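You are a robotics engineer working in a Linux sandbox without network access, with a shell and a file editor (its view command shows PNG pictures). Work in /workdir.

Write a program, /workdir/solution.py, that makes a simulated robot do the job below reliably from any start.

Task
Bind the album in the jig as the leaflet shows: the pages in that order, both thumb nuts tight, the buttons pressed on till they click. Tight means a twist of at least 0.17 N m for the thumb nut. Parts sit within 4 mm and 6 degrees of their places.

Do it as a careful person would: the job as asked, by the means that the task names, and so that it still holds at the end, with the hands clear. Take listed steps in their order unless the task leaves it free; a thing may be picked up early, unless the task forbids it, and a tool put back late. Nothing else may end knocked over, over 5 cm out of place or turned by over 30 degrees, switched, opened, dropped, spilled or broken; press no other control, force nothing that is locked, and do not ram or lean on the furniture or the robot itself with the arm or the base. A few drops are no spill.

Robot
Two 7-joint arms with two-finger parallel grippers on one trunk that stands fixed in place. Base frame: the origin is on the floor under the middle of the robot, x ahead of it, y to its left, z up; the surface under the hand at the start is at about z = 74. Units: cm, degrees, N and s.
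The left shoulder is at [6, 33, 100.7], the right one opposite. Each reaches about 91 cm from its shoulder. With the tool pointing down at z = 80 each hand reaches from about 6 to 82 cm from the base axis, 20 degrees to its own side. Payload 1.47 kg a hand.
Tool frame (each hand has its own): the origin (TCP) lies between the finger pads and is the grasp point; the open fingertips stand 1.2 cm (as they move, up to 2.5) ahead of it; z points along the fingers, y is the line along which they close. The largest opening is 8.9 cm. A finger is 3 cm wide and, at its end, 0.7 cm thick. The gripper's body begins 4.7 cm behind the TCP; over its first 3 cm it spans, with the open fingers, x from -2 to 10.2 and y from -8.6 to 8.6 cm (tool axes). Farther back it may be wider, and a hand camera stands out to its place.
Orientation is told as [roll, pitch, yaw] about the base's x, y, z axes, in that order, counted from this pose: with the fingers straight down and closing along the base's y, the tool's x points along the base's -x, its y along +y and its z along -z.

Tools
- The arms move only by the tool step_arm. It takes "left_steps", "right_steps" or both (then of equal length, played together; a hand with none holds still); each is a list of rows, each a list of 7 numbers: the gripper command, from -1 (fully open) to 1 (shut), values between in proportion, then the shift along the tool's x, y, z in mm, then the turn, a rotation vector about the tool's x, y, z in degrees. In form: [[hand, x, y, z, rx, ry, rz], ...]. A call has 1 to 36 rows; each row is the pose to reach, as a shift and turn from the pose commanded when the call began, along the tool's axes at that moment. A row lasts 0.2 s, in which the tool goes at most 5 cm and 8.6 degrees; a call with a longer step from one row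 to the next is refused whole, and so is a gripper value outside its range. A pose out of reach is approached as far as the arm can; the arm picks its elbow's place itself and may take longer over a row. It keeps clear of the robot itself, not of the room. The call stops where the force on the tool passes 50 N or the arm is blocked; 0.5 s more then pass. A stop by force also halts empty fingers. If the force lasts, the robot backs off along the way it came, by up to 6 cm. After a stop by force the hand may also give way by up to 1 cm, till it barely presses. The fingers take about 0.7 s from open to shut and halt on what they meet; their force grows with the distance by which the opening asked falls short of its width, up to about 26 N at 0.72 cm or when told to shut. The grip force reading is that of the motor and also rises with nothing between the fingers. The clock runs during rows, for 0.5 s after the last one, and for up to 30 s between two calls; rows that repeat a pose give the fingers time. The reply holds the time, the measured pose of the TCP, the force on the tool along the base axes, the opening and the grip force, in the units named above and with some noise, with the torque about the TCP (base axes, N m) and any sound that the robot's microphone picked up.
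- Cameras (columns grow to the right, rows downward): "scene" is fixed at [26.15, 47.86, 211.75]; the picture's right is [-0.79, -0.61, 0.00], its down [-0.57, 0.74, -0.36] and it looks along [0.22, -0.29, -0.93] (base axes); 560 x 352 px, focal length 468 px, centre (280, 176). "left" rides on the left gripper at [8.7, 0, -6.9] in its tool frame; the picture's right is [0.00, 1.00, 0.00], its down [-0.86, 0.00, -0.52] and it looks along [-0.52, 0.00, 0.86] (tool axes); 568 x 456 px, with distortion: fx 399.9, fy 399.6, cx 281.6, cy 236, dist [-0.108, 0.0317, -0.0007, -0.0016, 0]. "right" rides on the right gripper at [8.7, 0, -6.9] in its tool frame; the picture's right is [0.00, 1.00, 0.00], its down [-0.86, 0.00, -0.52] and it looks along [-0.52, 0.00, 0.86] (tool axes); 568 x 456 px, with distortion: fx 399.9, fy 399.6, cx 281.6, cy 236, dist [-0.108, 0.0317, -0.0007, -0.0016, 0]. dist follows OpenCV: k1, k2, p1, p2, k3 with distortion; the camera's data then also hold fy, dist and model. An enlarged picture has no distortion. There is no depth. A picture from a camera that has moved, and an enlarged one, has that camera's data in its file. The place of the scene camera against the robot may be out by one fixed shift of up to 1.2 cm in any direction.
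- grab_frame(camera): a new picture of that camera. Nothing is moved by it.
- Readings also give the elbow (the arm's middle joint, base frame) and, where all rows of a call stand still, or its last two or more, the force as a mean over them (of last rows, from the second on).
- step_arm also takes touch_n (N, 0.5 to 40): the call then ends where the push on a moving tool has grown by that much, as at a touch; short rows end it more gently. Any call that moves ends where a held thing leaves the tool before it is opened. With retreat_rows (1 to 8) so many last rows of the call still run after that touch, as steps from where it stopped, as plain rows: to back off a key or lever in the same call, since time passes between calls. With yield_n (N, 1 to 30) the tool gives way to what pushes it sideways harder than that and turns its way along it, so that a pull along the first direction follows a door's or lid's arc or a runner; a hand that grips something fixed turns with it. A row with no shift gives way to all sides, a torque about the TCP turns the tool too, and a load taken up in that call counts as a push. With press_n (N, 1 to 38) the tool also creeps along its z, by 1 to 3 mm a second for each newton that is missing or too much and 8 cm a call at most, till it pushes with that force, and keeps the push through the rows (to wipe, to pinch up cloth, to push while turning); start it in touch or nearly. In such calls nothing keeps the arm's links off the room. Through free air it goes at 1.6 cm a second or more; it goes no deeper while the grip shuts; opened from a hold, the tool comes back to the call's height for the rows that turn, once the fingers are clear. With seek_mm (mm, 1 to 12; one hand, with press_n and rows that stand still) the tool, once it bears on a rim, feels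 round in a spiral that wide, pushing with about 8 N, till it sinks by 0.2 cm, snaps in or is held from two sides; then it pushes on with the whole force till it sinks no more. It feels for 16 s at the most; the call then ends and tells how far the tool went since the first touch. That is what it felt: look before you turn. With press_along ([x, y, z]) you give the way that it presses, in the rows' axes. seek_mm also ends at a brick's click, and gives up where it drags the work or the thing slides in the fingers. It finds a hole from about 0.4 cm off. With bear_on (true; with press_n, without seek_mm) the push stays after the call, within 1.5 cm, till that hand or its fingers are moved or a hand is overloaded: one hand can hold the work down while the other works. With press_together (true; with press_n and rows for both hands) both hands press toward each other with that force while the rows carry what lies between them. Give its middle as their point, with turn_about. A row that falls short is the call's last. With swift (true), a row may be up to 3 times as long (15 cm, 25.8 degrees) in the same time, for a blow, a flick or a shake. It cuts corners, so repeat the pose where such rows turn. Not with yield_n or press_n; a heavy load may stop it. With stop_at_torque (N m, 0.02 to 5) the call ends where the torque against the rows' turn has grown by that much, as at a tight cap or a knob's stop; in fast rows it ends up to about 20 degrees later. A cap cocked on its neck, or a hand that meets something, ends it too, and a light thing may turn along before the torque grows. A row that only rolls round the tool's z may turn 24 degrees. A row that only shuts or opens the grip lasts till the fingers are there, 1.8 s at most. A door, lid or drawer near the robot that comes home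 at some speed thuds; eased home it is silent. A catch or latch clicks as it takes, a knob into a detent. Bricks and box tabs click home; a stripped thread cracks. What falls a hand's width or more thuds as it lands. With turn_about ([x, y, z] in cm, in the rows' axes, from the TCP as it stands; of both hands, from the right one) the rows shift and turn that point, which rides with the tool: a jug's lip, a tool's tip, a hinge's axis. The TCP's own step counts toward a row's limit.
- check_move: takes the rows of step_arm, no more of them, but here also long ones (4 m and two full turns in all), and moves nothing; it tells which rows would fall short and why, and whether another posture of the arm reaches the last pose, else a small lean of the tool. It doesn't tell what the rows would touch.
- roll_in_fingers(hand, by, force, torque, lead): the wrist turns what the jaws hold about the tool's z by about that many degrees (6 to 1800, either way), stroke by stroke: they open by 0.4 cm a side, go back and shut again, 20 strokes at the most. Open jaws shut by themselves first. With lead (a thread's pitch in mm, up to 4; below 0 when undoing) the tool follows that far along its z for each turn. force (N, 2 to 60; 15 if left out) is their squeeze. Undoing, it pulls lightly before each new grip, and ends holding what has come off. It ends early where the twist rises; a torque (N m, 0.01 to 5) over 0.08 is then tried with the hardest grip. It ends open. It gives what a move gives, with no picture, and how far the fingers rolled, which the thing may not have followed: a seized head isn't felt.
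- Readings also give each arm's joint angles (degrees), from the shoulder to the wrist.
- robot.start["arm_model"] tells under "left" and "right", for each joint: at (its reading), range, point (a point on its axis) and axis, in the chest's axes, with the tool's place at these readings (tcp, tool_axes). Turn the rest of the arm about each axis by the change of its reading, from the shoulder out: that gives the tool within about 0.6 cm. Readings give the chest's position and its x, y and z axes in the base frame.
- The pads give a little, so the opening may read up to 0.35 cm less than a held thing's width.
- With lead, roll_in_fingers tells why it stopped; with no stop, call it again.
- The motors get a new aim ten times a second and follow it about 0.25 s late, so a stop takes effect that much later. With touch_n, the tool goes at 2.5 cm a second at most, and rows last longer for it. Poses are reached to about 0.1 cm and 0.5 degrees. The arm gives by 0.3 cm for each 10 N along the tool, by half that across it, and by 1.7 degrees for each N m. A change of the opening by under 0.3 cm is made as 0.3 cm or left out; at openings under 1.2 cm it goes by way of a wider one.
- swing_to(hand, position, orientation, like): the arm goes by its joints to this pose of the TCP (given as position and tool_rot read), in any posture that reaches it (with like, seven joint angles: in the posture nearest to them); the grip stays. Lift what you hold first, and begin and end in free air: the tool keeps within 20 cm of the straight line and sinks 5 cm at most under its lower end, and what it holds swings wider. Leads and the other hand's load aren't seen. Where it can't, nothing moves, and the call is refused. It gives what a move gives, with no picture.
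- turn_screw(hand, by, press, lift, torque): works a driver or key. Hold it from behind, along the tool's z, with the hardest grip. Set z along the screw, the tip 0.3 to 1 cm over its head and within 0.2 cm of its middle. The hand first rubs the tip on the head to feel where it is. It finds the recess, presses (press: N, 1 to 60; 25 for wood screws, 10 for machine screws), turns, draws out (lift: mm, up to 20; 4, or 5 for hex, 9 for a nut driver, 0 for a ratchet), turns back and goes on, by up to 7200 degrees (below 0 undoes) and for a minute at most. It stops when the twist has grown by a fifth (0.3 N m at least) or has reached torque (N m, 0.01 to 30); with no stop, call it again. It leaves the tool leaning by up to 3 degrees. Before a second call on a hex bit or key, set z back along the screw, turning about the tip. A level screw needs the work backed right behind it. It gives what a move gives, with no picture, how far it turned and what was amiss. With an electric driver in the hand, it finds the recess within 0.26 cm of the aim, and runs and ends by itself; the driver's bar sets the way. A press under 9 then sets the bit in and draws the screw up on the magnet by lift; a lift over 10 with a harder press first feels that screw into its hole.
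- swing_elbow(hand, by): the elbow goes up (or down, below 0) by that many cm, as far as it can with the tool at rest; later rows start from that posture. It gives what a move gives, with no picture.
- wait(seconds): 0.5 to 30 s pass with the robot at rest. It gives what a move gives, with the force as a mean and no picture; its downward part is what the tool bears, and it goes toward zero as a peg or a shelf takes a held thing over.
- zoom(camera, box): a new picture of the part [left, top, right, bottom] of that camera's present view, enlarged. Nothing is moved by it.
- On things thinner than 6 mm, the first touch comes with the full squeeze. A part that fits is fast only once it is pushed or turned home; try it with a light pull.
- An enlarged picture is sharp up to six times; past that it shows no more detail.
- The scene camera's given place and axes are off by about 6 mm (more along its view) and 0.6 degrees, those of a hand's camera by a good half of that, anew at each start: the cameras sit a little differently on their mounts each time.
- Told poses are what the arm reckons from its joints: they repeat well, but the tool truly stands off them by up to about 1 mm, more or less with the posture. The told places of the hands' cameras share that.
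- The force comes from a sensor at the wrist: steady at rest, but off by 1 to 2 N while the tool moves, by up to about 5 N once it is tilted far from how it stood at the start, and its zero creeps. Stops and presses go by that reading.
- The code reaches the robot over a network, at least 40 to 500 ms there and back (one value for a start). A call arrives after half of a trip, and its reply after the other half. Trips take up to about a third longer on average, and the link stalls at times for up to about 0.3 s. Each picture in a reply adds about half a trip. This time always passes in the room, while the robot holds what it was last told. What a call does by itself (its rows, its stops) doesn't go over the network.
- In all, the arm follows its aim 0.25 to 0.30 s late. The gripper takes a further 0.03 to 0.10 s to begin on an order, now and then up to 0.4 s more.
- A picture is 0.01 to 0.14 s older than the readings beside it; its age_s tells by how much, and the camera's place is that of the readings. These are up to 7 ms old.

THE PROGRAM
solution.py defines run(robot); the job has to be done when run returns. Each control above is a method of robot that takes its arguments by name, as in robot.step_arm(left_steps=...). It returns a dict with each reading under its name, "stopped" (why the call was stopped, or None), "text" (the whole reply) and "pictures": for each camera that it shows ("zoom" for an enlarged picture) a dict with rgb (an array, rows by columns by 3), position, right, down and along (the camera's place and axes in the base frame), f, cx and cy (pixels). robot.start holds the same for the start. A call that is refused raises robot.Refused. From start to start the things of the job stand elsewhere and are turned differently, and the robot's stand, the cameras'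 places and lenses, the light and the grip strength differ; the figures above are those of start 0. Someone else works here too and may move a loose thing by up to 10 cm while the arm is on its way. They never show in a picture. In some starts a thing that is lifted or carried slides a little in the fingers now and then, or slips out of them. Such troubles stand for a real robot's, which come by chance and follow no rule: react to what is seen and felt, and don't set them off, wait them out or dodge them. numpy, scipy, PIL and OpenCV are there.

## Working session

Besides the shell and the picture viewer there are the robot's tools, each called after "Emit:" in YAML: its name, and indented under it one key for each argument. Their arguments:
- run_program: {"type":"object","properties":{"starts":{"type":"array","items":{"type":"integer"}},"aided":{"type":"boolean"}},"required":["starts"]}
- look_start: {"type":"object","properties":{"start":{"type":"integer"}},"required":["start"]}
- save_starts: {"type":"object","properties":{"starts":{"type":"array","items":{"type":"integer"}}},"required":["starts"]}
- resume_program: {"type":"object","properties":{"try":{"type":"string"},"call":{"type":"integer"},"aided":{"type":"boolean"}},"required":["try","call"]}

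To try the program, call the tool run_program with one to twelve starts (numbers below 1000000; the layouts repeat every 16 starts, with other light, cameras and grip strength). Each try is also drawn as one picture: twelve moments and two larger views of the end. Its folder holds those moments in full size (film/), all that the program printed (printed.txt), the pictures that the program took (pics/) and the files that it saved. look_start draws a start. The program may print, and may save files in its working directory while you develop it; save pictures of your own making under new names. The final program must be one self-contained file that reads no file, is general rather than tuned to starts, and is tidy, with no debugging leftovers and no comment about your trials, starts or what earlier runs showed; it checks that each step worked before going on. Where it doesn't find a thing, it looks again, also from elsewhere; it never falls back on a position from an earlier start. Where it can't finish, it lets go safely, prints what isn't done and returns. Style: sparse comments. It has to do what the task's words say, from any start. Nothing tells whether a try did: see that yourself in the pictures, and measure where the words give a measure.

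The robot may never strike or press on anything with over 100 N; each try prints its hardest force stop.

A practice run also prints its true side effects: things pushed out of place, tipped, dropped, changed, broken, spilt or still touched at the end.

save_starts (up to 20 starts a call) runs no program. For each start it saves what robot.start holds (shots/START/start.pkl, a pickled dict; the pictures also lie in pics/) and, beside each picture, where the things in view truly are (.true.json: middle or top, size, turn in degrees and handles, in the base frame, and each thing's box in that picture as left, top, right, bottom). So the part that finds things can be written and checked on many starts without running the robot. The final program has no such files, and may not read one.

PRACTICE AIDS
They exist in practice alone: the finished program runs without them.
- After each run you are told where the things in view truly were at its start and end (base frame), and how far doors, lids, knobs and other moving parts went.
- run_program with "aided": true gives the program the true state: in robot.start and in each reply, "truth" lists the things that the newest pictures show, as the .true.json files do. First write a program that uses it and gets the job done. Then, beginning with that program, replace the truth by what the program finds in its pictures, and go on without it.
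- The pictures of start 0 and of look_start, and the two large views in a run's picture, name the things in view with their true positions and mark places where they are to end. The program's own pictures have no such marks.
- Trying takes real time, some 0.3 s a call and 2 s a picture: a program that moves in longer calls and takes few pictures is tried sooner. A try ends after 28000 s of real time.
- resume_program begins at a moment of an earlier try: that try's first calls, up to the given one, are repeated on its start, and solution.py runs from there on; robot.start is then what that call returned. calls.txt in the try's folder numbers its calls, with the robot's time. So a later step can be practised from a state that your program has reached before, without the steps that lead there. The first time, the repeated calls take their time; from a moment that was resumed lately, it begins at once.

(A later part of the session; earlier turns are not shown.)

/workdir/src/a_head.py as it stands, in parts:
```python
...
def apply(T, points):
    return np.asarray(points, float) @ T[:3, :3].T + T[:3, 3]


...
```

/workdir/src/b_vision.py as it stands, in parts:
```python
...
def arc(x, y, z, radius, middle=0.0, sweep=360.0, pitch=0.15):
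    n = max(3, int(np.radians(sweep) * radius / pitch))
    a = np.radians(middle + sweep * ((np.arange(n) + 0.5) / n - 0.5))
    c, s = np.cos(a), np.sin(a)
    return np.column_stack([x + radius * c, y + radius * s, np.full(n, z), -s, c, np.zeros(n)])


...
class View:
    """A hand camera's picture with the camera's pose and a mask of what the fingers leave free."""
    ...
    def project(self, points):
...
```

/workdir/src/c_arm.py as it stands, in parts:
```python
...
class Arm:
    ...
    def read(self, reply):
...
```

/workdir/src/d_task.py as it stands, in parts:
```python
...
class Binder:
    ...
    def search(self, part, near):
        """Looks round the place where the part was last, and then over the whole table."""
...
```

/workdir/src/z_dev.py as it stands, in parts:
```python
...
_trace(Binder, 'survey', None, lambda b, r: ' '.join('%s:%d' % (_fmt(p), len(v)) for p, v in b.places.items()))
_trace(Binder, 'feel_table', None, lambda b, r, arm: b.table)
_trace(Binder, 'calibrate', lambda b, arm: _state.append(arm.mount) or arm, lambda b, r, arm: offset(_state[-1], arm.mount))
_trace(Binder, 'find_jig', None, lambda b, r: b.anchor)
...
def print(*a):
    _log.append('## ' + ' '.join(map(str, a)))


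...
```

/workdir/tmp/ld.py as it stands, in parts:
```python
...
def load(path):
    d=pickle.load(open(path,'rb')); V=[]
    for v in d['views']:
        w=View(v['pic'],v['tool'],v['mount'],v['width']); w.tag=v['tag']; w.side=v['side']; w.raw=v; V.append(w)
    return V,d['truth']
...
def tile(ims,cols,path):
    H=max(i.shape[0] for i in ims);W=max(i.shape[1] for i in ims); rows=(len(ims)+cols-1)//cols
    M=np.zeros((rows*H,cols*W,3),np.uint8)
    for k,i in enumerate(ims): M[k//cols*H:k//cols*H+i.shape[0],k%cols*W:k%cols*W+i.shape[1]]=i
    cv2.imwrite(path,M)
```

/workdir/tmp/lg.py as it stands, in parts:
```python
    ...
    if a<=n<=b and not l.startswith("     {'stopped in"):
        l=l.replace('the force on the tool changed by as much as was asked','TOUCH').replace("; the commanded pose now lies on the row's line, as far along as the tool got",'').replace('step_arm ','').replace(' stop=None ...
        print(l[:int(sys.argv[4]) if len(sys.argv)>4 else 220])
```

```bash
cd /workdir; sed -n 915,1010p runs/022_start53/log.txt | cut -c1-260 | grep -v STATE | sed 's/J=\[[^]]*\]//; s/the force on the tool changed by as much as was asked/TOUCH/' | head -90
```

```text
## > install (13,orange)
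## < search (orange,None,<70.60 -15.25 75.20 y-0.0 t0.0>)
486 t=1343 step_arm l {} n=1 [62.05, 9.45, 90.01] [0.2, -0.1, 137.2] w=3.74 F=[0.0, 0.3, -0.8] M=[-0.04, -0.02, 0.02]  stop=None
487 t=1346 swing_to l {'hand': 'left', 'position': [40.0, 38.0, 95.99005952414696], 'orientation': [0.0, 0.0, 180.0], 'like': [-8.325746868768848, 0.0, 0.0, 110.0, 0.0, 70.0, -8.325746868768846]} n=0 [40.04, 37.94, 95.98] [-0.3, 0.0, 179.9] w=3.74 F=[0.1, 0.1,
     TEXT time_s: 1346.1
488 t=1348 step_arm l {} n=3 [39.96, 38.0, 96.0] [0.4, -0.1, 179.9] w=3.74 F=[-0.1, 0.4, -0.8] M=[-0.07, -0.03, 0.01]  stop=None
489 t=1350 swing_to r {'hand': 'right', 'position': [66.73771466064238, -16.2809231483848, 89.99005952414696], 'orientation': [0.0, 0.0, -165.0000000000639], 'like': [15.37400149200575, 0.0, 0.0, 110.0, 0.0, 70.0, 0.3740014920696808]} n=0 [66.76, -16.31, 90.0]
     TEXT time_s: 1350.5
490 t=1354 step_arm r {} n=4 [66.74, -16.21, 85.02] [-0.1, -0.1, -164.9] w=8.89 F=[0.3, 0.7, -0.1] M=[-0.07, 0.01, 0.04]  stop=None
491 grab_frame {'camera': 'right'} view=108
## < recognise (v108,orange,<70.61 -15.05 75.19 y-0.0 t0.0>,0.90)
492 t=1357 step_arm r {} n=4 [70.7, -14.98, 81.1] [0.2, 0.2, -165.0] w=2.96 F=[0.3, 0.8, -0.3] M=[-0.08, 0.01, 0.04]  stop=None
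493 t=1358 step_arm r {} n=1 [70.58, -15.03, 80.96] [0.2, 0.2, -165.0] w=2.96 F=[0.6, 0.7, -0.2] M=[-0.08, 0.05, 0.04]  stop=None
494 grab_frame {'camera': 'right'} view=109
## < recognise (v109,orange,<70.50 -15.12 75.19 y-0.0 t0.0>,0.89)
495 t=1362 step_arm r {'touch_n': 3.0} n=8 [70.48, -15.14, 77.92] [0.2, 0.2, -165.0] w=2.96 F=[0.3, 0.7, 0.1] M=[-0.07, 0.0, 0.04]  stop=None
## < sink (-0.05,to,0.00,[-0.02, -0.02, -0.14, -0.24, -0.0],[0.3, 0.7, 0.1])
496 t=1364 step_arm r {} n=1 [70.5, -15.13, 77.96] [0.2, 0.2, -165.0] w=1.91 F=[0.4, 0.7, -0.1] M=[-0.06, 0.02, 0.04]  stop=None
## < take (r,True,1.91,[0.01, 0.0, 0.01, -0.2, -0.2, 0.0])
497 t=1365 step_arm r {} n=2 [70.52, -15.13, 79.45] [0.2, 0.2, -165.0] w=1.91 F=[0.1, 0.9, -0.5] M=[-0.1, -0.03, 0.03]  stop=None
498 t=1367 step_arm r {} n=9 [51.96, -0.82, 85.44] [0.2, 0.2, 179.8] w=1.91 F=[0.5, 0.5, -0.4] M=[-0.04, 0.03, 0.04]  stop=None
499 grab_frame {'camera': 'right'} view=110
##   fit v110 orange q=0.79 d=[0.09, 0.01, -0.04, 0.0, 0.0, 0.0]
## < look_at_load [0.1, 0.01, -0.03, -0.2, -0.2, 0.0]
##   fit v110 purple q=0.93 d=[-0.01, 0.03, 0.22, -0.23, -0.54, -0.18]
## < find_album [0.01, -0.04, 0.22, -0.54, 0.23, -0.18]
500 t=1372 step_arm r {} n=7 [56.12, -0.84, 84.13] [0.6, -0.2, 179.8] w=1.91 F=[0.5, 0.8, -0.6] M=[-0.08, 0.04, 0.04]  stop=None
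501 t=1374 step_arm r {'touch_n': 3.0} n=8 [56.14, -0.84, 83.18] [0.5, -0.2, 179.8] w=1.91 F=[0.5, 1.0, 0.1] M=[-0.1, 0.01, 0.04]  stop=stopped in row 8 (right hand): TOUCH; the comma
     {'stopped in row 8 (right hand)': "TOUCH; the commanded pose now lies on the row's line, as far along as the tool got"}
## < sink (0.01,to,-0.20,[0.05, 0.04, 0.25, 0.17, 0.1],[0.5, 1.0, 0.1])
502 t=1377 step_arm r {'press_n': 20} n=10 [56.5, -0.73, 82.58] [0.2, 0.6, 179.8] w=1.87 F=[-3.3, -3.2, 20.1] M=[0.01, 0.08, 0.09]  stop=None
     TEXT time_s: 1376.8
503 t=1394 step_arm r {'press_n': 30, 'seek_mm': 4} n=10 [56.0, -1.16, 82.64] [0.1, 0.5, 175.7] w=1.87 F=[-0.4, 3.5, 7.4] M=[0.08, -0.01, 0.02]  stop=None
     {'the right tool went since the first touch': [-0.47, -0.43, 0.05]}
     TEXT time_s: 1393.7 | the right tool went since the first touch: [-0.47, -0.43, 0.05]
## !! Amiss  in press_on:1122 (fit_part) hold=<-0.10 0.01 2.81 y-0.0 t0.3>
## > put_down orange
504 t=1396 step_arm r {} n=8 [37.9, 3.18, 78.78] [0.8, -0.7, 179.8] w=1.87 F=[0.6, 0.7, -0.5] M=[-0.07, 0.05, 0.04]  stop=None
505 t=1399 step_arm r {'touch_n': 2.5} n=12 [38.02, 3.51, 76.7] [-0.1, 0.5, -179.7] w=1.87 F=[0.2, 0.6, -0.1] M=[-0.08, 0.0, 0.04]  stop=stopped in row 11 (right hand): TOUCH; the co
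     {'stopped in row 11 (right hand)': "TOUCH; the commanded pose now lies on the row's line, as far along as the tool got"}
## < sink (-0.10,to,-0.60,[0.04, -0.04, 0.1, -0.5, 0.3],[0.2, 0.6, -0.1])
506 t=1400 step_arm r {} n=1 [38.03, 3.51, 76.7] [-0.1, 0.5, -179.7] w=2.96 F=[0.3, 0.7, -0.4] M=[-0.07, 0.01, 0.04]  stop=None
507 t=1402 step_arm r {} n=3 [38.0, 3.55, 83.21] [-0.1, 0.5, -179.7] w=2.96 F=[0.2, 0.9, -0.2] M=[-0.09, -0.01, 0.04]  stop=None
## < put_down <37.95 3.51 73.99 y-179.7 t0.0>
508 t=1404 step_arm r {} n=8 [35.12, 0.63, 86.48] [0.0, 0.0, -134.5] w=8.89 F=[0.7, 0.7, -0.1] M=[-0.07, 0.06, 0.04]  stop=None
509 grab_frame {'camera': 'right'} view=111
## < recognise (v111,orange,<38.14 3.60 74.59 y-179.7 t0.0>,0.93)
510 t=1407 step_arm r {} n=5 [38.14, 3.58, 81.81] [-0.1, -0.1, -134.6] w=2.96 F=[0.1, 0.9, -0.2] M=[-0.09, -0.03, 0.05]  stop=None
511 grab_frame {'camera': 'right'} view=112
## < recognise (v112,orange,<38.23 3.72 74.59 y-179.7 t0.0>,0.90)
512 t=1411 step_arm r {'touch_n': 3.0} n=15 [37.98, 3.39, 76.8] [-0.1, 0.0, -134.6] w=2.96 F=[0.4, 0.8, -0.1] M=[-0.08, 0.02, 0.04]  stop=None
## < sink (0.03,to,0.00,[-0.0, -0.05, 0.07, 0.07, 0.1],[0.4, 0.8, -0.1])
513 t=1412 step_arm r {} n=1 [37.97, 3.39, 76.8] [-0.1, 0.0, -134.6] w=1.95 F=[0.4, 0.7, 0.0] M=[-0.08, 0.01, 0.05]  stop=None
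## < take (r,True,1.95,[-0.05, 0.0, -0.03, 0.1, 0.0, -0.1])
514 t=1413 step_arm r {} n=2 [37.99, 3.4, 78.28] [-0.1, 0.0, -134.6] w=1.95 F=[0.8, 0.4, -0.4] M=[-0.02, 0.07, 0.04]  stop=None
515 t=1416 step_arm r {} n=8 [51.99, -0.93, 85.71] [0.5, -0.3, 179.6] w=1.95 F=[0.6, 0.5, -0.4] M=[-0.04, 0.04, 0.04]  stop=None
516 grab_frame {'camera': 'right'} view=113
##   fit v113 orange q=0.82 d=[0.08, 0.03, -0.03, -0.0, 0.0, 0.0]
## < look_at_load [0.03, 0.03, -0.06, 0.1, 0.0, -0.1]
##   fit v113 purple q=0.93 d=[0.09, 0.02, 0.22, -0.1, -0.46, 0.53]
## < find_album [0.01, -0.13, 0.22, -0.46, 0.1, 0.53]
517 t=1420 step_arm r {} n=7 [56.09, -1.06, 84.24] [0.2, 0.0, -179.9] w=1.95 F=[0.4, 0.5, -0.3] M=[-0.04, 0.01, 0.04]  stop=None
518 t=1421 step_arm r {'touch_n': 3.0} n=7 [56.02, -1.02, 83.28] [0.2, 0.1, -179.4] w=1.95 F=[0.7, 0.6, 0.1] M=[-0.03, 0.02, 0.04]  stop=stopped in row 6 (right hand): TOUCH; the comm
     {'stopped in row 6 (right hand)': "TOUCH; the commanded pose now lies on the row's line, as far along as the tool got"}
## < sink (0.09,to,-0.20,[-0.05, -0.0, 0.16, -0.2, 0.1],[0.7, 0.6, 0.1])
519 t=1424 step_arm r {'press_n': 20} n=10 [56.51, -0.86, 82.54] [-0.3, 0.7, -179.5] w=1.87 F=[1.4, -0.4, 15.5] M=[0.04, 0.06, 0.08]  stop=None
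     TEXT time_s: 1424.2
520 t=1441 step_arm r {'press_n': 30, 'seek_mm': 4} n=10 [56.22, -0.87, 82.62] [-0.2, -1.3, -179.1] w=1.87 F=[-10.5, -2.9, 10.3] M=[-0.04, 0.05, 0.08]  stop=None
     {'the right tool went since the first touch': [-0.3, -0.02, 0.09]}
     TEXT time_s: 1441.1 | the right tool went since the first touch: [-0.3, -0.02, 0.09]
## !! Amiss  in press_on:1122 (fit_part) hold=<-0.03 0.03 2.84 y0.1 t0.1>
## > put_down orange
521 t=1443 step_arm r {} n=8 [38.35, 3.54, 78.8] [0.3, 0.0, 179.8] w=1.87 F=[0.6, 1.0, -0.5] M=[-0.1, 0.04, 0.04]  stop=None
522 t=1446 step_arm r {'touch_n': 2.5} n=12 [38.05, 3.47, 76.71] [0.0, 0.4, 179.7] w=1.87 F=[0.3, 0.4, -0.2] M=[-0.05, 0.01, 0.04]  stop=stopped in row 11 (right hand): TOUCH; the co
     {'stopped in row 11 (right hand)': "TOUCH; the commanded pose now lies on the row's line, as far along as the tool got"}
## < sink (-0.12,to,-0.60,[0.07, -0.08, -0.0, -0.4, -0.3],[0.3, 0.4, -0.2])
523 t=1448 step_arm r {} n=1 [38.05, 3.47, 76.71] [0.0, 0.4, 179.7] w=2.96 F=[0.5, 0.6, -0.5] M=[-0.05, 0.02, 0.05]  stop=None
524 t=1449 step_arm r {} n=3 [37.95, 3.5, 83.17] [0.0, 0.4, 179.8] w=2.96 F=[0.4, 0.7, -0.4] M=[-0.08, 0.01, 0.04]  stop=None
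## < put_down <38.04 3.44 73.99 y179.6 t0.0>
525 t=1451 step_arm r {} n=8 [35.24, 0.65, 87.96] [-0.1, 0.0, -135.6] w=8.89 F=[0.2, 0.9, -0.5] M=[-0.1, -0.02, 0.04]  stop=None
526 grab_frame {'camera': 'right'} view=114
## < recognise (v114,orange,<38.08 3.52 74.59 y179.6 t0.0>,0.92)
527 t=1454 step_arm r {} n=5 [38.16, 3.55, 83.36] [-0.2, -0.1, -135.7] w=2.96 F=[0.2, 0.3, -0.1] M=[-0.02, -0.02, 0.05]  stop=None
528 grab_frame {'camera': 'right'} view=115
## < recognise (v115,orange,<38.21 3.62 74.59 y179.6 t0.0>,0.90)
529 t=1458 step_arm r {'touch_n': 3.0} n=16 [38.06, 3.28, 76.76] [-0.2, 0.0, -135.7] w=2.96 F=[0.4, 0.4, -0.4] M=[-0.03, 0.0, 0.05]  stop=None
## < sink (-0.01,to,0.00,[0.07, -0.09, 0.14, 0.14, -0.3],[0.4, 0.4, -0.4])
530 t=1460 step_arm r {} n=1 [38.03, 3.33, 76.78] [0.0, -0.1, -135.5] w=1.95 F=[0.5, 0.5, -0.5] M=[-0.04, 0.03, 0.04]  stop=None
## < take (r,True,1.95,[-0.0, 0.0, -0.01, 0.0, 0.1, 0.1])
531 t=1461 step_arm r {} n=2 [38.02, 3.34, 78.3] [0.0, 0.0, -135.5] w=1.95 F=[0.4, 1.0, -0.7] M=[-0.1, 0.01, 0.04]  stop=None
```

```bash
cd /workdir; cat > tmp/bp.py <<'E'
import sys,re,glob,ast
import numpy as np
for f in sorted(glob.glob('runs/0[12]*/log.txt')):
    L=open(f).read().split('\n')
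    for i,l in enumerate(L):
        if "press_n': 20" in l and 'step_arm' in l:
            def P(l):
                m=re.search(r'n=\d+ (\[[^]]*\]) (\[[^]]*\]) w=([\d.]+) F=(\[[^]]*\])',l); return np.array(eval(m.group(1))),eval(m.group(2)),float(m.group(3)),eval(m.group(4))
            j=max(k for k in range(i) if 'touch_n' in L[k])
            a=P(L[j]); b=P(l)
            fa=[x for x in L[j-8:j] if 'find_album' in x]
            hd=[x for x in L[j-8:j] if 'look_at_load' in x]
            sk=[x for x in L[j:i] if '< sink' in x]
            heard='snap' in L[i+1] or 'click' in L[i+1]
            print(f[5:16],l.split()[3],'OK ' if heard else 'no ',a[0],np.round(b[0]-a[0],2),b[3],sk[0][11:16] if sk else '',fa[-1][15:].replace(' ','') if fa else '',hd[-1][17:38].replace(' ','') if hd else '')
E
python3 tmp/bp.py
```

```text
015_start12 l OK  [70.6   6.18 82.83] [ 0.06 -0.06 -0.29] [-5.7, 1.7, 20.1]   
015_start12 l OK  [70.67  9.79 82.87] [ 0.06 -0.19 -0.36] [-6.7, 3.7, 19.9]   
015_start12 l OK  [70.75 12.35 82.84] [ 0.03 -0.08 -0.3 ] [-8.4, 2.2, 19.6]   
018_start19 l OK  [68.55 12.27 83.11] [ 0.23 -0.01 -0.13] [-9.1, 3.0, 20.7] 0.10, [-0.17,-0.05,-0.07,0.71,0.07,-0.89] [-0.02,0.01,-0.12,
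018_start19 l OK  [65.58 12.6  82.92] [ 0.08  0.05 -0.56] [-9.0, 3.1, 19.2] 0.03, [-0.03,-0.09,0.02,0.6,0.21,-0.93] [-0.11,0.02,0.08,
018_start19 l OK  [62.74 12.85 83.06] [ 0.02 -0.01 -0.17] [-11.8, 3.7, 21.2] 0.06, [-0.06,-0.13,-0.11,0.76,0.52,-0.83] [0.03,0.02,-0.11,
018_start20 r OK  [56.21  4.16 82.98] [-0.05  0.03 -0.17] [-10.1, -6.8, 19.6] 0.04, [0.13,-0.02,-0.01,-0.84,0.58,0.47] [-0.0,-0.01,0.03,
018_start20 r OK  [59.1   4.22 82.97] [ 0.02  0.   -0.15] [-9.0, -6.3, 19.5] 0.11, [0.23,0.09,-0.04,-0.7,-0.13,-0.2] [-0.04,0.01,0.04,
018_start20 r OK  [62.19  4.21 82.97] [ 0.09  0.   -0.14] [-9.7, -6.5, 20.1] 0.06, [0.23,0.1,-0.0,-0.83,0.16,0.03] [0.01,0.0,0.02,0.
018_start22 l OK  [68.4   5.1  82.89] [-0.02  0.01 -0.17] [-9.8, 4.9, 19.6] 0.16, [0.18,0.11,-0.1,0.26,-0.57,-0.14] [-0.04,0.0,0.02,-
018_start22 l OK  [69.02  8.14 82.89] [ 0.03 -0.02 -0.13] [-8.4, 3.5, 19.0] 0.08, [0.19,0.12,-0.14,0.1,-0.65,-0.01] [0.03,-0.0,-0.07,
018_start22 l OK  [69.74 11.   82.95] [-0.02  0.   -0.18] [-11.2, 4.1, 19.7] 0.12, [0.2,0.22,-0.16,0.69,-0.83,-0.17] [-0.01,-0.0,-0.06,
018_start27 r OK  [55.12  3.57 83.01] [ 0.11  0.06 -0.16] [-6.4, -4.4, 20.1] 0.04, [-0.06,-0.22,-0.03,-1.17,-0.92,0.36] [-0.08,0.01,0.03,
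018_start27 r OK  [56.13  6.55 82.97] [ 0.06 -0.04 -0.17] [-7.4, -6.0, 20.0] 0.08, [0.06,-0.06,-0.07,-0.32,-0.91,0.57] [0.01,0.02,0.01,0
018_start27 l OK  [57.07  9.42 83.02] [ 0.08 -0.1  -0.17] [-5.3, 4.2, 19.8] 0.11, [0.11,0.12,-0.13,0.68,-1.41,-0.41] [-0.06,0.01,-0.0,
018_start31 r OK  [52.66  4.15 83.03] [-0.04  0.01 -0.17] [-8.9, -6.6, 21.0] 0.07, [-0.04,-0.05,-0.06,-1.25,0.37,0.49] [0.01,-0.01,-0.01,
018_start31 l OK  [55.62  4.82 82.99] [ 0.   -0.01 -0.15] [-7.0, 3.4, 18.9] 0.13, [0.11,0.11,-0.09,-0.67,-0.04,0.35] [-0.05,-0.0,-0.0,
018_start31 r OK  [58.46  5.41 83.12] [ 0.11  0.03 -0.15] [-8.0, -6.4, 20.0] 0.10, [0.04,-0.08,0.0,-1.07,0.42,0.92] [-0.03,-0.01,-0.09
019_start33 r OK  [62.89 -2.56 82.89] [ 0.05  0.02 -0.56] [-7.4, -4.4, 19.9] 0.06, [0.15,-0.2,-0.06,-0.95,-0.76,-0.15] [0.01,0.01,0.08,-
019_start39 l OK  [61.98 13.05 82.94] [ 0.17 -0.03 -0.17] [-7.1, 2.6, 19.9] 0.08, [-0.16,0.12,-0.03,0.69,0.16,0.01] [-0.01,-0.02,0.02,
019_start40 r OK  [54.73  2.5  83.  ] [ 0.02 -0.05 -0.18] [-9.2, -7.6, 19.6] 0.01, [-0.01,-0.01,-0.01,-1.14,-0.39,0.37] [-0.03,-0.0,-0.04,
019_start41 l OK  [67.66  3.59 82.98] [ 0.13 -0.06 -0.19] [-6.6, 4.4, 19.5] 0.12, [0.05,0.06,-0.07,0.07,-0.66,-0.96] [0.11,0.03,-0.02,
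019_start46 r OK  [62.86  2.21 82.86] [ 0.08  0.02 -0.17] [-7.9, -6.3, 20.5] 0.11, [0.09,-0.22,-0.22,-1.25,-0.91,-0.04] [-0.09,0.01,0.02,
022_start53 r no  [56.14 -0.84 83.18] [ 0.36  0.11 -0.6 ] [-3.3, -3.2, 20.1] 0.01, [0.01,-0.04,0.22,-0.54,0.23,-0.18] [0.1,0.01,-0.03,-
022_start53 r no  [56.02 -1.02 83.28] [ 0.49  0.16 -0.74] [1.4, -0.4, 15.5] 0.09, [0.01,-0.13,0.22,-0.46,0.1,0.53] [0.03,0.03,-0.06,
022_start53 r no  [56.38 -0.82 83.24] [ 0.46  0.21 -0.44] [0.3, -0.6, 18.1] 0.07, [0.16,0.05,0.22,-0.56,0.09,0.51] [0.14,0.04,-0.04,
022_start53 r no  [56.06 -0.92 83.22] [ 0.45  0.14 -0.68] [0.5, -0.5, 15.4] 0.10, [-0.06,-0.01,0.18,-0.42,0.2,0.47] [0.06,0.02,-0.03,
022_start53 r no  [56.12 -1.01 83.23] [ 0.36  0.09 -0.74] [-3.1, -2.4, 19.8] 0.02, [-0.05,-0.13,0.25,-0.34,0.22,0.2] [0.11,0.02,-0.04,
022_start53 r no  [56.06 -0.75 83.19] [ 0.31  0.07 -0.69] [-4.1, -3.4, 19.8] 0.03, [-0.07,0.06,0.24,-0.5,0.17,0.13] [0.08,0.03,-0.0,0
022_start53 r no  [56.05 -0.72 83.21] [ 0.33  0.07 -0.74] [-2.8, -2.9, 20.4] 0.05, [-0.09,0.06,0.2,-0.38,0.18,0.1] [0.14,0.02,-0.05,
022_start53 r no  [56.17 -0.79 83.2 ] [ 0.44  0.12 -0.67] [-0.2, -0.7, 16.2] 0.05, [0.03,-0.02,0.21,-0.49,0.19,0.07] [0.09,0.05,-0.02,
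022_start54 l OK  [68.34  5.01 83.  ] [ 0.01 -0.05 -0.14] [-10.8, 4.4, 20.6] 0.14, [0.05,0.07,-0.08,0.18,-0.43,0.07] [0.09,-0.01,-0.04,
022_start54 l OK  [69.06  8.06 82.96] [ 0.01 -0.02 -0.17] [-10.1, 3.9, 19.3] 0.10, [0.11,0.04,-0.05,0.01,-0.7,-0.09] [-0.03,-0.0,0.02,
022_start54 l OK  [69.76 10.82 83.  ] [ 0.    0.02 -0.14] [-11.7, 4.2, 19.8] 0.06, [0.15,0.08,-0.03,0.51,-0.8,-0.7] [0.02,-0.01,-0.01,
022_start60 l OK  [70.35  6.44 83.04] [ 0.21 -0.07 -0.16] [-7.6, 2.5, 19.7] 0.11, [0.06,0.18,-0.05,0.08,-0.42,-0.77] [0.01,-0.03,-0.08,Traceback (most recent call last):
  File "/workdir/tmp/bp.py", line 9, in <module>
    j=max(k for k in range(i) if 'touch_n' in L[k])
ValueError: max() iterable argument is empty
```

```bash
cd /workdir; cat tmp/mo.py; cat tmp/ld.py; cat tmp/zc.py; cat tmp/ov.py | head -40
```

```text
# mo.py cols scale run:idx ... raw views with their fits
exec(open('tmp/ld.py').read())
P={p.name:p for p in SHEETS+BUTTONS+[SPACER,NUT,JIG]}; ims=[]; C={}
for a in sys.argv[3:]:
    run,i=a.split(':'); raw=i.endswith('r'); i=int(i.rstrip('r'))
    if run not in C: C={run:pickle.load(open(f'runs/{run}/data.pkl','rb'))['views']}
    d=C[run][i]; v=View(d['pic'],d['tool'],d['mount'],d['width'])
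    im=overlay(v,[] if raw else [(P[n],f['T']) for n,f in d['fits'].items() if n in P],float(sys.argv[2])); cv2.putText(im,a[4:]+' '+d['tag'].split('<')[0],(4,im.shape[0]-8),0,.5,(0,255,255),1); ims.append(im)
tile(ims,int(sys.argv[1]),'tmp/a.png')
import sys,pickle,glob,time
exec(open('src/a_head.py').read()); exec(open('src/b_vision.py').read())
def load(path):
    d=pickle.load(open(path,'rb')); V=[]
    for v in d['views']:
        w=View(v['pic'],v['tool'],v['mount'],v['width']); w.tag=v['tag']; w.side=v['side']; w.raw=v; V.append(w)
    return V,d['truth']
def overlay(view,items,scale=2,crop=None):
    im=cv2.resize(view.rgb.astype(np.uint8)[:,:,::-1],None,fx=scale,fy=scale,interpolation=cv2.INTER_CUBIC)
    allp=[]
    for part,T in items:
        px=view.project(apply(T,part.edges(view.eye(T))[:,:3])); ok=view.sample(view.free,px)>0
        for p in (px[ok]+.5)*scale-.5: cv2.circle(im,(int(p[0]*16),int(p[1]*16)),14,(255,0,255),-1,cv2.LINE_AA,4)
        allp.append(px[ok])
    if crop:
        c=(np.vstack(allp).mean(0)*scale).astype(int); im=cv2.getRectSubPix(im,crop,(float(c[0]),float(c[1])))
    return im
def tile(ims,cols,path):
    H=max(i.shape[0] for i in ims);W=max(i.shape[1] for i in ims); rows=(len(ims)+cols-1)//cols
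    M=np.zeros((rows*H,cols*W,3),np.uint8)
    for k,i in enumerate(ims): M[k//cols*H:k//cols*H+i.shape[0],k%cols*W:k%cols*W+i.shape[1]]=i
    cv2.imwrite(path,M)
# zc.py cols size run:idx:x:y ... raw crop round a table point
exec(open('tmp/ld.py').read())
ims=[]; C={}; W=int(sys.argv[2])
for a in sys.argv[3:]:
    run,i,x,y=a.split(':')
    if run not in C: C={run:load(f'runs/{run}/data.pkl')[0]}
    v=C[run][int(i)]; c=v.project(np.array([float(x),float(y),75.0])); s=300/W
    im=overlay(v,[],s); im=cv2.getRectSubPix(im,(300,300),tuple(map(float,c*s))); cv2.putText(im,run[4:]+' '+i,(2,12),0,.4,(0,255,255)); ims.append(im)
tile(ims,int(sys.argv[1]),'tmp/a.png')
# ov.py run cols scale idx...
exec(open('tmp/ld.py').read())
V,truth=load(f'runs/{sys.argv[1]}/data.pkl')
if len(sys.argv)==2:
    print(' '.join('%d:%s@%d'%(i,v.tag.split('<')[0],v.raw['call']) for i,v in enumerate(V))); sys.exit()
P={p.name:p for p in SHEETS+BUTTONS+[SPACER,NUT,JIG]}
ims=[]
for a in sys.argv[4:]:
    i=int(a.rstrip('r')); v=V[i]; items=[]
    for n,f in v.raw['fits'].items():
        if not a.endswith('r'): items.append((P[n] if n in P else Posts(f['foot'],f['sides']),f['T']))
    im=overlay(v,items,float(sys.argv[3])); cv2.putText(im,'%d %s'%(i,v.tag),(4,im.shape[0]-8),0,.6,(0,255,255),2); ims.append(im)
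tile(ims,int(sys.argv[2]),'tmp/a.png')
```

```bash
cd /workdir; cat > tmp/t25.py <<'E'
import pickle,sys
for run in sys.argv[1:]:
    V=pickle.load(open(f'runs/{run}/data.pkl','rb'))['views']
    for i,d in enumerate(V):
        if d['tag'].startswith('look_at') and any('button' in n for n in d['fits']) and d['truth']:
            print(run,i,d['side'],d['call'],[(t['name'][:12],t['centre'],t['tilt']) for t in d['truth'] if not t['name'].startswith(('tray','stand'))][:12])
            break
E
python3 tmp/t25.py 022_start53 022_start54 022_start60; python3 tmp/ov.py 022_start54 | tr ' ' '\n' | tail -14 | tr '\n' ' '
```

```text
022_start53 110 right 499 [('binding jig', [59.0, 3.5, 74.7], 0), ('brown back c', [59.0, 3.6, 78.0], 0), ('spacer strip', [59.2, 9.4, 79.3], 0), ('yellow album', [59.0, 3.6, 76.3], 0), ('spacer strip', [59.1, 9.4, 78.4], 0), ('teal album p', [58.9, 3.5, 77.3], 0), ('spacer strip', [59.1, 9.4, 77.4], 0), ('red album pa', [59.0, 3.5, 78.2], 0), ('spacer strip', [59.1, 9.4, 76.5], 0), ('blue album p', [59.0, 3.5, 79.2], 0), ('spacer strip', [59.1, 9.4, 75.5], 0), ('purple front', [59.1, 3.5, 80.2], 0)]
022_start54 86 left 414 [('binding jig', [64.6, 9.0, 74.7], 0), ('brown back c', [64.6, 9.0, 78.0], 0), ('spacer strip', [58.9, 10.3, 79.3], 0), ('yellow album', [64.6, 9.0, 76.4], 0), ('spacer strip', [58.9, 10.3, 78.4], 0), ('teal album p', [64.6, 8.9, 77.3], 0), ('spacer strip', [58.9, 10.3, 77.4], 0), ('red album pa', [64.6, 9.0, 78.2], 0), ('spacer strip', [58.9, 10.3, 75.5], 0), ('blue album p', [64.7, 9.0, 79.2], 0), ('spacer strip', [58.9, 10.3, 76.5], 0), ('purple front', [64.6, 9.0, 80.2], 0)]
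022_start60 107 left 482 [('binding jig', [66.0, 9.5, 74.7], 0), ('brown back c', [65.9, 9.6, 78.0], 0), ('spacer strip', [60.1, 9.7, 79.3], 0), ('yellow album', [65.9, 9.6, 76.4], 0), ('spacer strip', [60.1, 9.7, 78.4], 0), ('teal album p', [65.9, 9.6, 77.3], 0), ('spacer strip', [60.0, 9.7, 77.4], 0), ('red album pa', [66.0, 9.6, 78.2], 0), ('spacer strip', [60.1, 9.7, 75.5], 0), ('blue album p', [66.0, 9.6, 79.2], 0), ('spacer strip', [60.1, 9.7, 76.5], 0), ('purple front', [66.0, 9.6, 80.2], 0)]
82:approach@389 83:approach@392 84:approach@406 85:approach@409 86:look_at_load@414 87:approach@424 88:approach@426 89:look_at_load@431 90:approach@443 91:approach@446 92:overlook@458 93:approach@460 94:approach@462 95:look_at_load@467 
```

```bash
cd /workdir; python3 tmp/mo.py 2 1.2 022_start53:110 022_start53:113r 022_start54:86 022_start54:89r; python3 - <<'E'
import pickle
V=pickle.load(open('/workdir/runs/022_start53/data.pkl','rb'))['views']
for i in (110,113):
    print([ {k:v for k,v in t.items() if k!='box'} for t in V[i]['truth'] if t['name'][:4] in('purp','oran','thum')])
E
```

```text
[{'name': 'purple front cover', 'centre': [59.1, 3.5, 80.2], 'size': [14.0, 9.4, 1.1], 'yaw': -91.0, 'tilt': 0, 'foot_top_z': [79.6, 80.8]}, {'name': 'thumb nut', 'centre': [56.1, 9.5, 80.7], 'size': [2.5, 2.5, 1.3], 'yaw': -123.0, 'tilt': 0, 'foot_top_z': [80.0, 81.3]}, {'name': 'thumb nut', 'centre': [62.1, 9.4, 80.7], 'size': [2.5, 2.5, 1.3], 'yaw': 126.0, 'tilt': 0, 'foot_top_z': [80.0, 81.3]}]
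[{'name': 'purple front cover', 'centre': [59.0, 3.4, 80.2], 'size': [14.0, 9.4, 1.1], 'yaw': -90.0, 'tilt': 0, 'foot_top_z': [79.6, 80.8]}, {'name': 'thumb nut', 'centre': [55.9, 9.3, 80.7], 'size': [2.5, 2.5, 1.3], 'yaw': -106.0, 'tilt': 0, 'foot_top_z': [80.0, 81.3]}, {'name': 'thumb nut', 'centre': [61.9, 9.3, 80.7], 'size': [2.5, 2.5, 1.3], 'yaw': 127.0, 'tilt': 0, 'foot_top_z': [80.0, 81.4]}]
```

View /workdir/tmp/a.png

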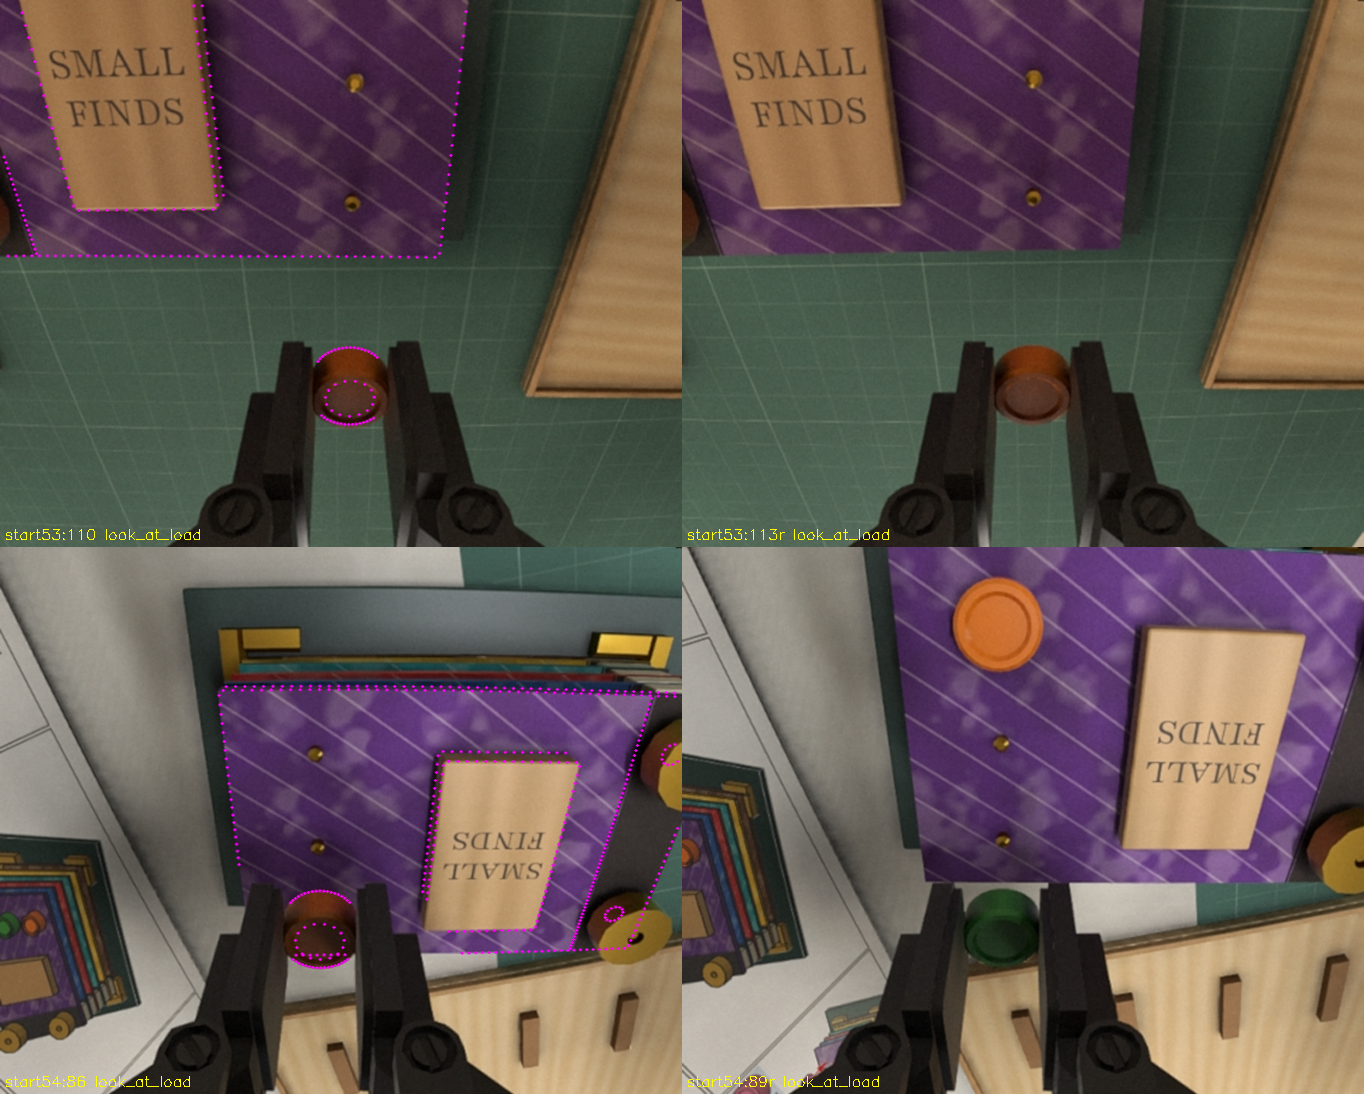

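```bash
cd /workdir; for r in runs/018_* runs/019_* runs/022_*; do echo $r $(grep -E "< (calibrate|feel_table)" $r/log.txt | sed 's/## < //; s/calibrate//; s/feel_table/T/; s/ //g'); done; sed -n 1,70p runs/022_start53/log.txt | cut -c1-200 | sed 's/J=\[[^]]*\]//; s/the force on the tool changed by as much as was asked/TOUCH/' | grep -v TEXT | sed -n 14,45p
```

```text
runs/018_start19 T74.04 [-0.12,-0.06,-0.46,-0.01,-0.03,0.01] T74.03 [-0.2,-0.52,-0.13,0.08,-0.22,0.08]
runs/018_start20 T74.02 [-0.16,-0.2,-0.05,0.11,0.21,0.01] T74.00 [0.13,-0.29,-0.6,-0.11,0.1,0.05]
runs/018_start22 T74.02 [-0.12,-0.17,0.15,0.08,0.28,0.02] T73.96 [-0.17,0.03,-0.3,-0.21,0.12,-0.0]
runs/018_start24
runs/018_start27 T74.01 [0.24,-0.11,-0.27,-0.12,-0.11,0.02] T74.02 [-0.7,0.17,0.6,-0.4,-0.17,-0.02]
runs/018_start31 T74.05 [-0.0,0.03,-0.32,0.1,0.09,-0.0] T74.01 [0.06,0.06,-0.95,-0.2,-0.07,-0.01]
runs/019_start32 T74.01 [0.5,-0.03,-0.28,0.09,0.12,0.02] T73.92 [-0.39,-0.15,0.08,-0.19,-0.13,0.02]
runs/019_start33 T73.98 [-0.1,-0.01,0.59,-0.05,0.08,-0.0] T73.98 [-0.4,0.42,-0.15,-0.19,-0.11,-0.06]
runs/019_start34 T74.02 [0.15,-0.59,-0.36,0.27,0.03,0.09] T73.97 [0.55,0.24,-0.71,0.0,0.15,-0.04]
runs/019_start37 T74.04 [0.04,0.19,-0.18,-0.03,0.15,-0.03] T74.02 [-0.28,0.47,0.51,-0.33,-0.08,-0.06]
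runs/019_start39 T74.10 [-0.07,-0.34,-0.23,0.23,0.02,0.05] T73.99 [-0.01,-0.1,0.2,0.16,0.14,0.01]
runs/019_start40 T74.01 [0.04,0.39,-0.4,-0.25,0.0,-0.06] T73.98 [0.37,-0.07,-0.36,-0.05,0.07,0.01]
runs/019_start41 T73.97 [-0.28,-0.14,0.27,0.22,-0.03,0.01] T73.98 [-0.02,0.25,0.3,-0.17,-0.05,-0.04]
runs/019_start42 T74.02 [0.28,-0.11,-0.46,-0.11,-0.04,0.02] T74.01 [-0.07,-0.31,-0.45,0.03,0.06,0.05]
runs/019_start45
runs/019_start46 T73.87 [0.2,0.12,-0.45,-0.07,0.27,-0.01] T73.96 [-0.34,0.32,0.26,-0.03,-0.1,-0.04]
runs/022_start48 T73.99 [0.38,0.2,-0.13,0.05,0.11,-0.04] T74.00 [-0.33,0.25,0.33,-0.15,-0.05,-0.04]
runs/022_start49 T74.01 [-0.19,-0.19,0.01,0.02,0.04,0.02] T74.02 [-0.14,-0.03,0.58,0.19,0.28,0.0]
runs/022_start50 T73.98 [-0.1,0.06,0.1,-0.15,0.08,-0.01] T74.03 [0.03,-0.08,-0.21,-0.01,-0.07,0.01]
runs/022_start51 T73.97 [-0.0,0.23,-0.09,0.04,0.13,-0.03] T73.99 [0.3,-0.02,-0.34,0.01,0.29,-0.0]
runs/022_start52 T74.04 [-0.49,-0.09,-0.16,-0.2,-0.03,0.02] T74.02 [-0.04,-0.29,0.13,-0.21,-0.07,0.04]
runs/022_start53 T74.17 [0.08,-0.22,0.02,0.08,-0.06,0.03] T73.99 [-0.3,0.38,-0.36,-0.03,-0.04,-0.06]
runs/022_start54 T73.98 [0.06,0.04,0.1,0.37,-0.11,-0.01] T74.00 [0.01,0.41,-0.18,-0.08,0.12,-0.06]
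runs/022_start56 T73.98 [-0.31,0.0,0.15,-0.06,-0.18,-0.0] T73.98 [0.58,-0.39,-0.38,-0.11,0.02,0.06]
runs/022_start57 T74.01 [0.45,-0.44,-0.11,0.29,0.15,0.06] T73.95 [-0.75,-0.26,0.36,0.12,0.01,0.04]
runs/022_start58 T73.99 [-0.14,0.22,0.29,-0.1,0.28,-0.04] T74.03 [0.07,-0.13,-0.09,0.16,0.21,0.02]
runs/022_start60 T73.99 [-0.23,-0.1,0.38,-0.01,0.09,0.01] T74.00 [-0.05,0.1,-0.17,-0.03,-0.07,-0.01]
runs/022_start61 T73.90 [-0.09,0.1,-0.23,-0.16,-0.12,-0.01] T74.00 [-0.18,0.32,-0.58,-0.05,-0.23,-0.05]
13 t=24 swing_to r {'hand': 'right', 'position': [65.47823859069396, -20.044917341298415, 98.0], 'orientation': [0.0, 14.000000000000007, 180.0], 'like': [12.269834180056538, 0.0, 0.0, 110.0, 0.0, 70.
14 t=25 step_arm r {} n=3 [65.43, -20.1, 97.97] [-0.2, 14.3, -180.0] w=8.89 F=[-0.6, 0.3, 0.2] M=[-0.04, -0.07, -0.02]  stop=None
15 grab_frame {'camera': 'right'} view=2
## < survey jig:4 spacer:4 thumb:2 brown:1 yellow:1 teal:1 red:1 blue:1 purple:1 orange:1 green:1 pink:1
## < search (jig,None,<59.33 3.97 73.73 y90.0 t0.4>)
16 t=57 swing_to r {'hand': 'right', 'position': [38.34018834774743, 3.9680716701915713, 90.0], 'orientation': [0.0, 0.0, 180.0], 'like': [48.81449148754676, 0.0, 0.0, 110.0, 0.0, 70.0, 48.81449148754
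17 t=60 step_arm r {} n=7 [38.39, 3.99, 77.72] [-0.3, -0.1, -179.9] w=1.95 F=[0.1, 0.3, 0.2] M=[-0.04, 0.02, 0.01]  stop=None
18 t=63 step_arm r {'touch_n': 2} n=24 [38.38, 4.01, 76.7] [-0.3, -0.1, -180.0] w=1.95 F=[0.2, -0.1, 0.2] M=[0.0, 0.02, 0.0]  stop=stopped in row 12 (right hand): the for
     {'stopped in row 12 (right hand)': "TOUCH; the commanded pose now lies on the row's line, as far along as the tool got"}
## < feel_table 74.17
## > calibrate r
19 t=65 step_arm r {} n=7 [38.35, 3.9, 90.12] [-0.4, 0.0, -180.0] w=8.89 F=[-0.1, -0.2, -0.1] M=[0.02, -0.02, 0.0]  stop=None
20 t=69 swing_to r {'hand': 'right', 'position': [48.21354651462725, -28.39821378426497, 90.17005952414696], 'orientation': [0.0, 0.0, -53.806761089890635], 'like': [6.193238910109396, 0.0, 0.0, 110.0
21 t=71 step_arm r {} n=4 [48.22, -28.45, 86.23] [-0.3, -0.3, -53.9] w=8.89 F=[0.4, 0.4, 0.2] M=[-0.05, 0.06, 0.0]  stop=None
22 grab_frame {'camera': 'right'} view=3
23 t=76 step_arm r {} n=17 [48.25, -28.43, 86.19] [0.4, -0.1, -173.6] w=8.89 F=[0.1, 0.0, 0.0] M=[0.01, 0.02, 0.0]  stop=None
24 grab_frame {'camera': 'right'} view=4
25 t=81 step_arm r {} n=17 [48.28, -28.4, 86.2] [-0.1, 0.4, 66.2] w=8.89 F=[0.4, 0.1, 0.2] M=[-0.02, 0.07, 0.0]  stop=None
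26 grab_frame {'camera': 'right'} view=5
## < calibrate [0.08, -0.22, 0.02, 0.08, -0.06, 0.03]
27 t=83 step_arm r {} n=2 [48.21, -28.43, 90.19] [-0.1, 0.4, 66.3] w=8.89 F=[-0.2, -0.2, 0.3] M=[0.04, -0.01, 0.0]  stop=None
28 t=86 swing_to r {'hand': 'right', 'position': [40.0, -38.0, 96.17005952414696], 'orientation': [0.0, 0.0, 180.0], 'like': [-8.40604827980978, 0.0, 0.0, 110.0, 0.0, 70.0, -8.406048279809795]} n=0 [3
29 t=87 step_arm r {} n=3 [40.02, -38.0, 96.19] [0.0, 0.1, -179.9] w=8.89 F=[0.1, 0.3, -0.2] M=[-0.04, 0.02, 0.0]  stop=None
30 t=89 swing_to l {'hand': 'left', 'position': [38.34018834774743, 3.9680716701915713, 90.17005952414696], 'orientation': [0.0, 0.0, 180.0], 'like': [41.92480547207052, 0.0, 0.0, 110.0, 0.0, 70.0, 41
31 t=92 step_arm l {} n=7 [38.38, 4.04, 77.99] [0.0, -0.1, 180.0] w=1.95 F=[0.1, 0.2, 0.1] M=[-0.05, 0.0, -0.01]  stop=None
32 t=96 step_arm l {'touch_n': 2} n=25 [38.41, 3.97, 76.52] [0.0, 0.0, 179.9] w=1.95 F=[-0.2, -0.2, 0.3] M=[0.04, -0.05, 0.0]  stop=stopped in row 17 (left hand): the for
     {'stopped in row 17 (left hand)': "TOUCH; the commanded pose now lies on the row's line, as far along as the tool got"}
## < feel_table 73.99
## > calibrate l
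33 t=98 step_arm l {} n=7 [38.36, 3.97, 89.96] [0.1, 0.1, 179.9] w=8.85 F=[0.0, 0.2, 0.1] M=[-0.03, 0.0, -0.01]  stop=None
34 t=101 swing_to l {'hand': 'left', 'position': [50.94319956554834, 37.5465087134982, 89.99005952414696], 'orientation': [0.0, 0.0, -54.25348565268592], 'like': [-5.746514347314071, 0.0, 0.0, 110.0, 
35 t=102 step_arm l {} n=4 [50.96, 37.55, 85.96] [0.0, 0.3, -54.4] w=8.85 F=[-0.2, 0.2, 0.0] M=[-0.04, -0.03, 0.0]  stop=Nonegrep: runs/018_start24/log.txt: No such file or directory
```

```bash
cd /workdir; cat tmp/mkresume.py; cat tmp/resume.py | cut -c1-200 | head -40; python3 - <<'E'
exec(open('/workdir/tmp/ld.py').read())
import os; os.chdir('/workdir')
ims=[]
for run,i in (('022_start53',110),('022_start53',113),('022_start54',86),('022_start54',89)):
    d=pickle.load(open(f'runs/{run}/data.pkl','rb'))['views'][i]; v=View(d['pic'],d['tool'],d['mount'],d['width'])
    T=d['fits']['purple front cover']['T']
    for y in (-3,0,3):
        p=apply(T,[4.5,y,0.4]); c=v.project(p)
        if not (20<c[0]<548 and 20<c[1]<436): continue
        s=8; im=cv2.resize(v.rgb.astype(np.uint8)[:,:,::-1],None,fx=s,fy=s,interpolation=cv2.INTER_CUBIC)
        for z,r in ((0.4,0.2),(0.75,0.15)):
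            for q in v.project(apply(T,arc(4.5,y,z,r,pitch=0.08)[:,:3])): cv2.circle(im,(int((q[0]+.5)*s),int((q[1]+.5)*s)),1,(255,255,0) if z<0.5 else (0,255,0),-1)
        ims.append(cv2.getRectSubPix(im,(280,280),tuple(map(float,c*s))))
tile(ims,4,'tmp/a.png')
E
```

```text
# mkresume.py run step: writes tmp/resume.py, prints the call to resume from
import sys,re,pickle,numpy as np
exec(open('src/a_head.py').read()); exec(open('src/b_vision.py').read()); exec(open('src/c_arm.py').read())
run,step=sys.argv[1],int(sys.argv[2]); L=open(f'runs/{run}/log.txt').read().split('\n')
for l in L:
    m=re.match(r'(\d+) t=',l)
    if m: last=int(m.group(1))
    if l.startswith('## STATE'):
        st=eval(l[l.index('{'):])
        if st['step']==step: break
class R: start=pickle.load(open('shots/%d/start.pkl'%(int(run.split('start')[1].split('_')[0])%16),'rb'))
arms=[{a:(np.array(v).tolist() if not isinstance(v,str) else v) for a,v in Arm(R,s).__dict__.items() if a in('side','span','shoulder','length','wrist','sense')} for s in('left','right')]
open('tmp/resume.py','w').write(f'''

def resumed(robot):
    st, consts = {st!r}, {arms!r}
    b = Binder.__new__(Binder); b.robot = robot; b.arms = []
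    for c, m in zip(consts, st['mounts']):
        a = Arm.__new__(Arm); a.__dict__.update(c); a.shoulder = np.array(a.shoulder); a.robot = robot
        a.read(robot.start); a.aim = a.pose; a.opening = a.width; a.held = 0.0; a.hold = None; a.mount = np.array(m); b.arms.append(a)
    b.table, b.album, b.anchor, b.adrift = st['table'], np.array(st['album']), np.array(st['anchor']), False
    b.arm = b.arms[st['side'] == 'right']
    b.fitted = [(s[0], np.array(T)) for s, T in zip(leaflet(), st['fitted'])]
    b.places = {{p: [np.array(T) for T in st['places'][p.name]] for p in [JIG, SPACER, NUT] + SHEETS + BUTTONS}}
    return b


def run(robot):
    b = resumed(robot)
    for step in leaflet()[{step}:{sys.argv[3] if len(sys.argv)>3 else ''}]:
        b.install(*step)
    b.clear_off()
''')
print('resume at call',last,'step',step)


def resumed(robot):
    st, consts = {'step': 11, 'mounts': [[[-0.001974, -0.858024, -0.513606, 8.736674], [0.999996, -0.000669, -0.002725, -0.180553], [0.001995, -0.513609, 0.858022, -6.750046], [0.0, 0.0, 0.0, 1.0]], [
    b = Binder.__new__(Binder); b.robot = robot; b.arms = []
    for c, m in zip(consts, st['mounts']):
        a = Arm.__new__(Arm); a.__dict__.update(c); a.shoulder = np.array(a.shoulder); a.robot = robot
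        a.read(robot.start); a.aim = a.pose; a.opening = a.width; a.held = 0.0; a.mount = np.array(m); b.arms.append(a)
    b.table, b.album, b.stack = st['table'], np.array(st['album']), st['stack']
    b.active = b.arms[0]; b.done = 11
    b.places = {p: [np.array(T) for T in st['places'][p.name]] for p in [JIG, SPACER, NUT] + SHEETS + BUTTONS}
    return b


def run(robot):
    b = resumed(robot)
    for k, step in enumerate(b.steps()):
        if k >= 11:
            b.done = k
            b.install(*step)
```

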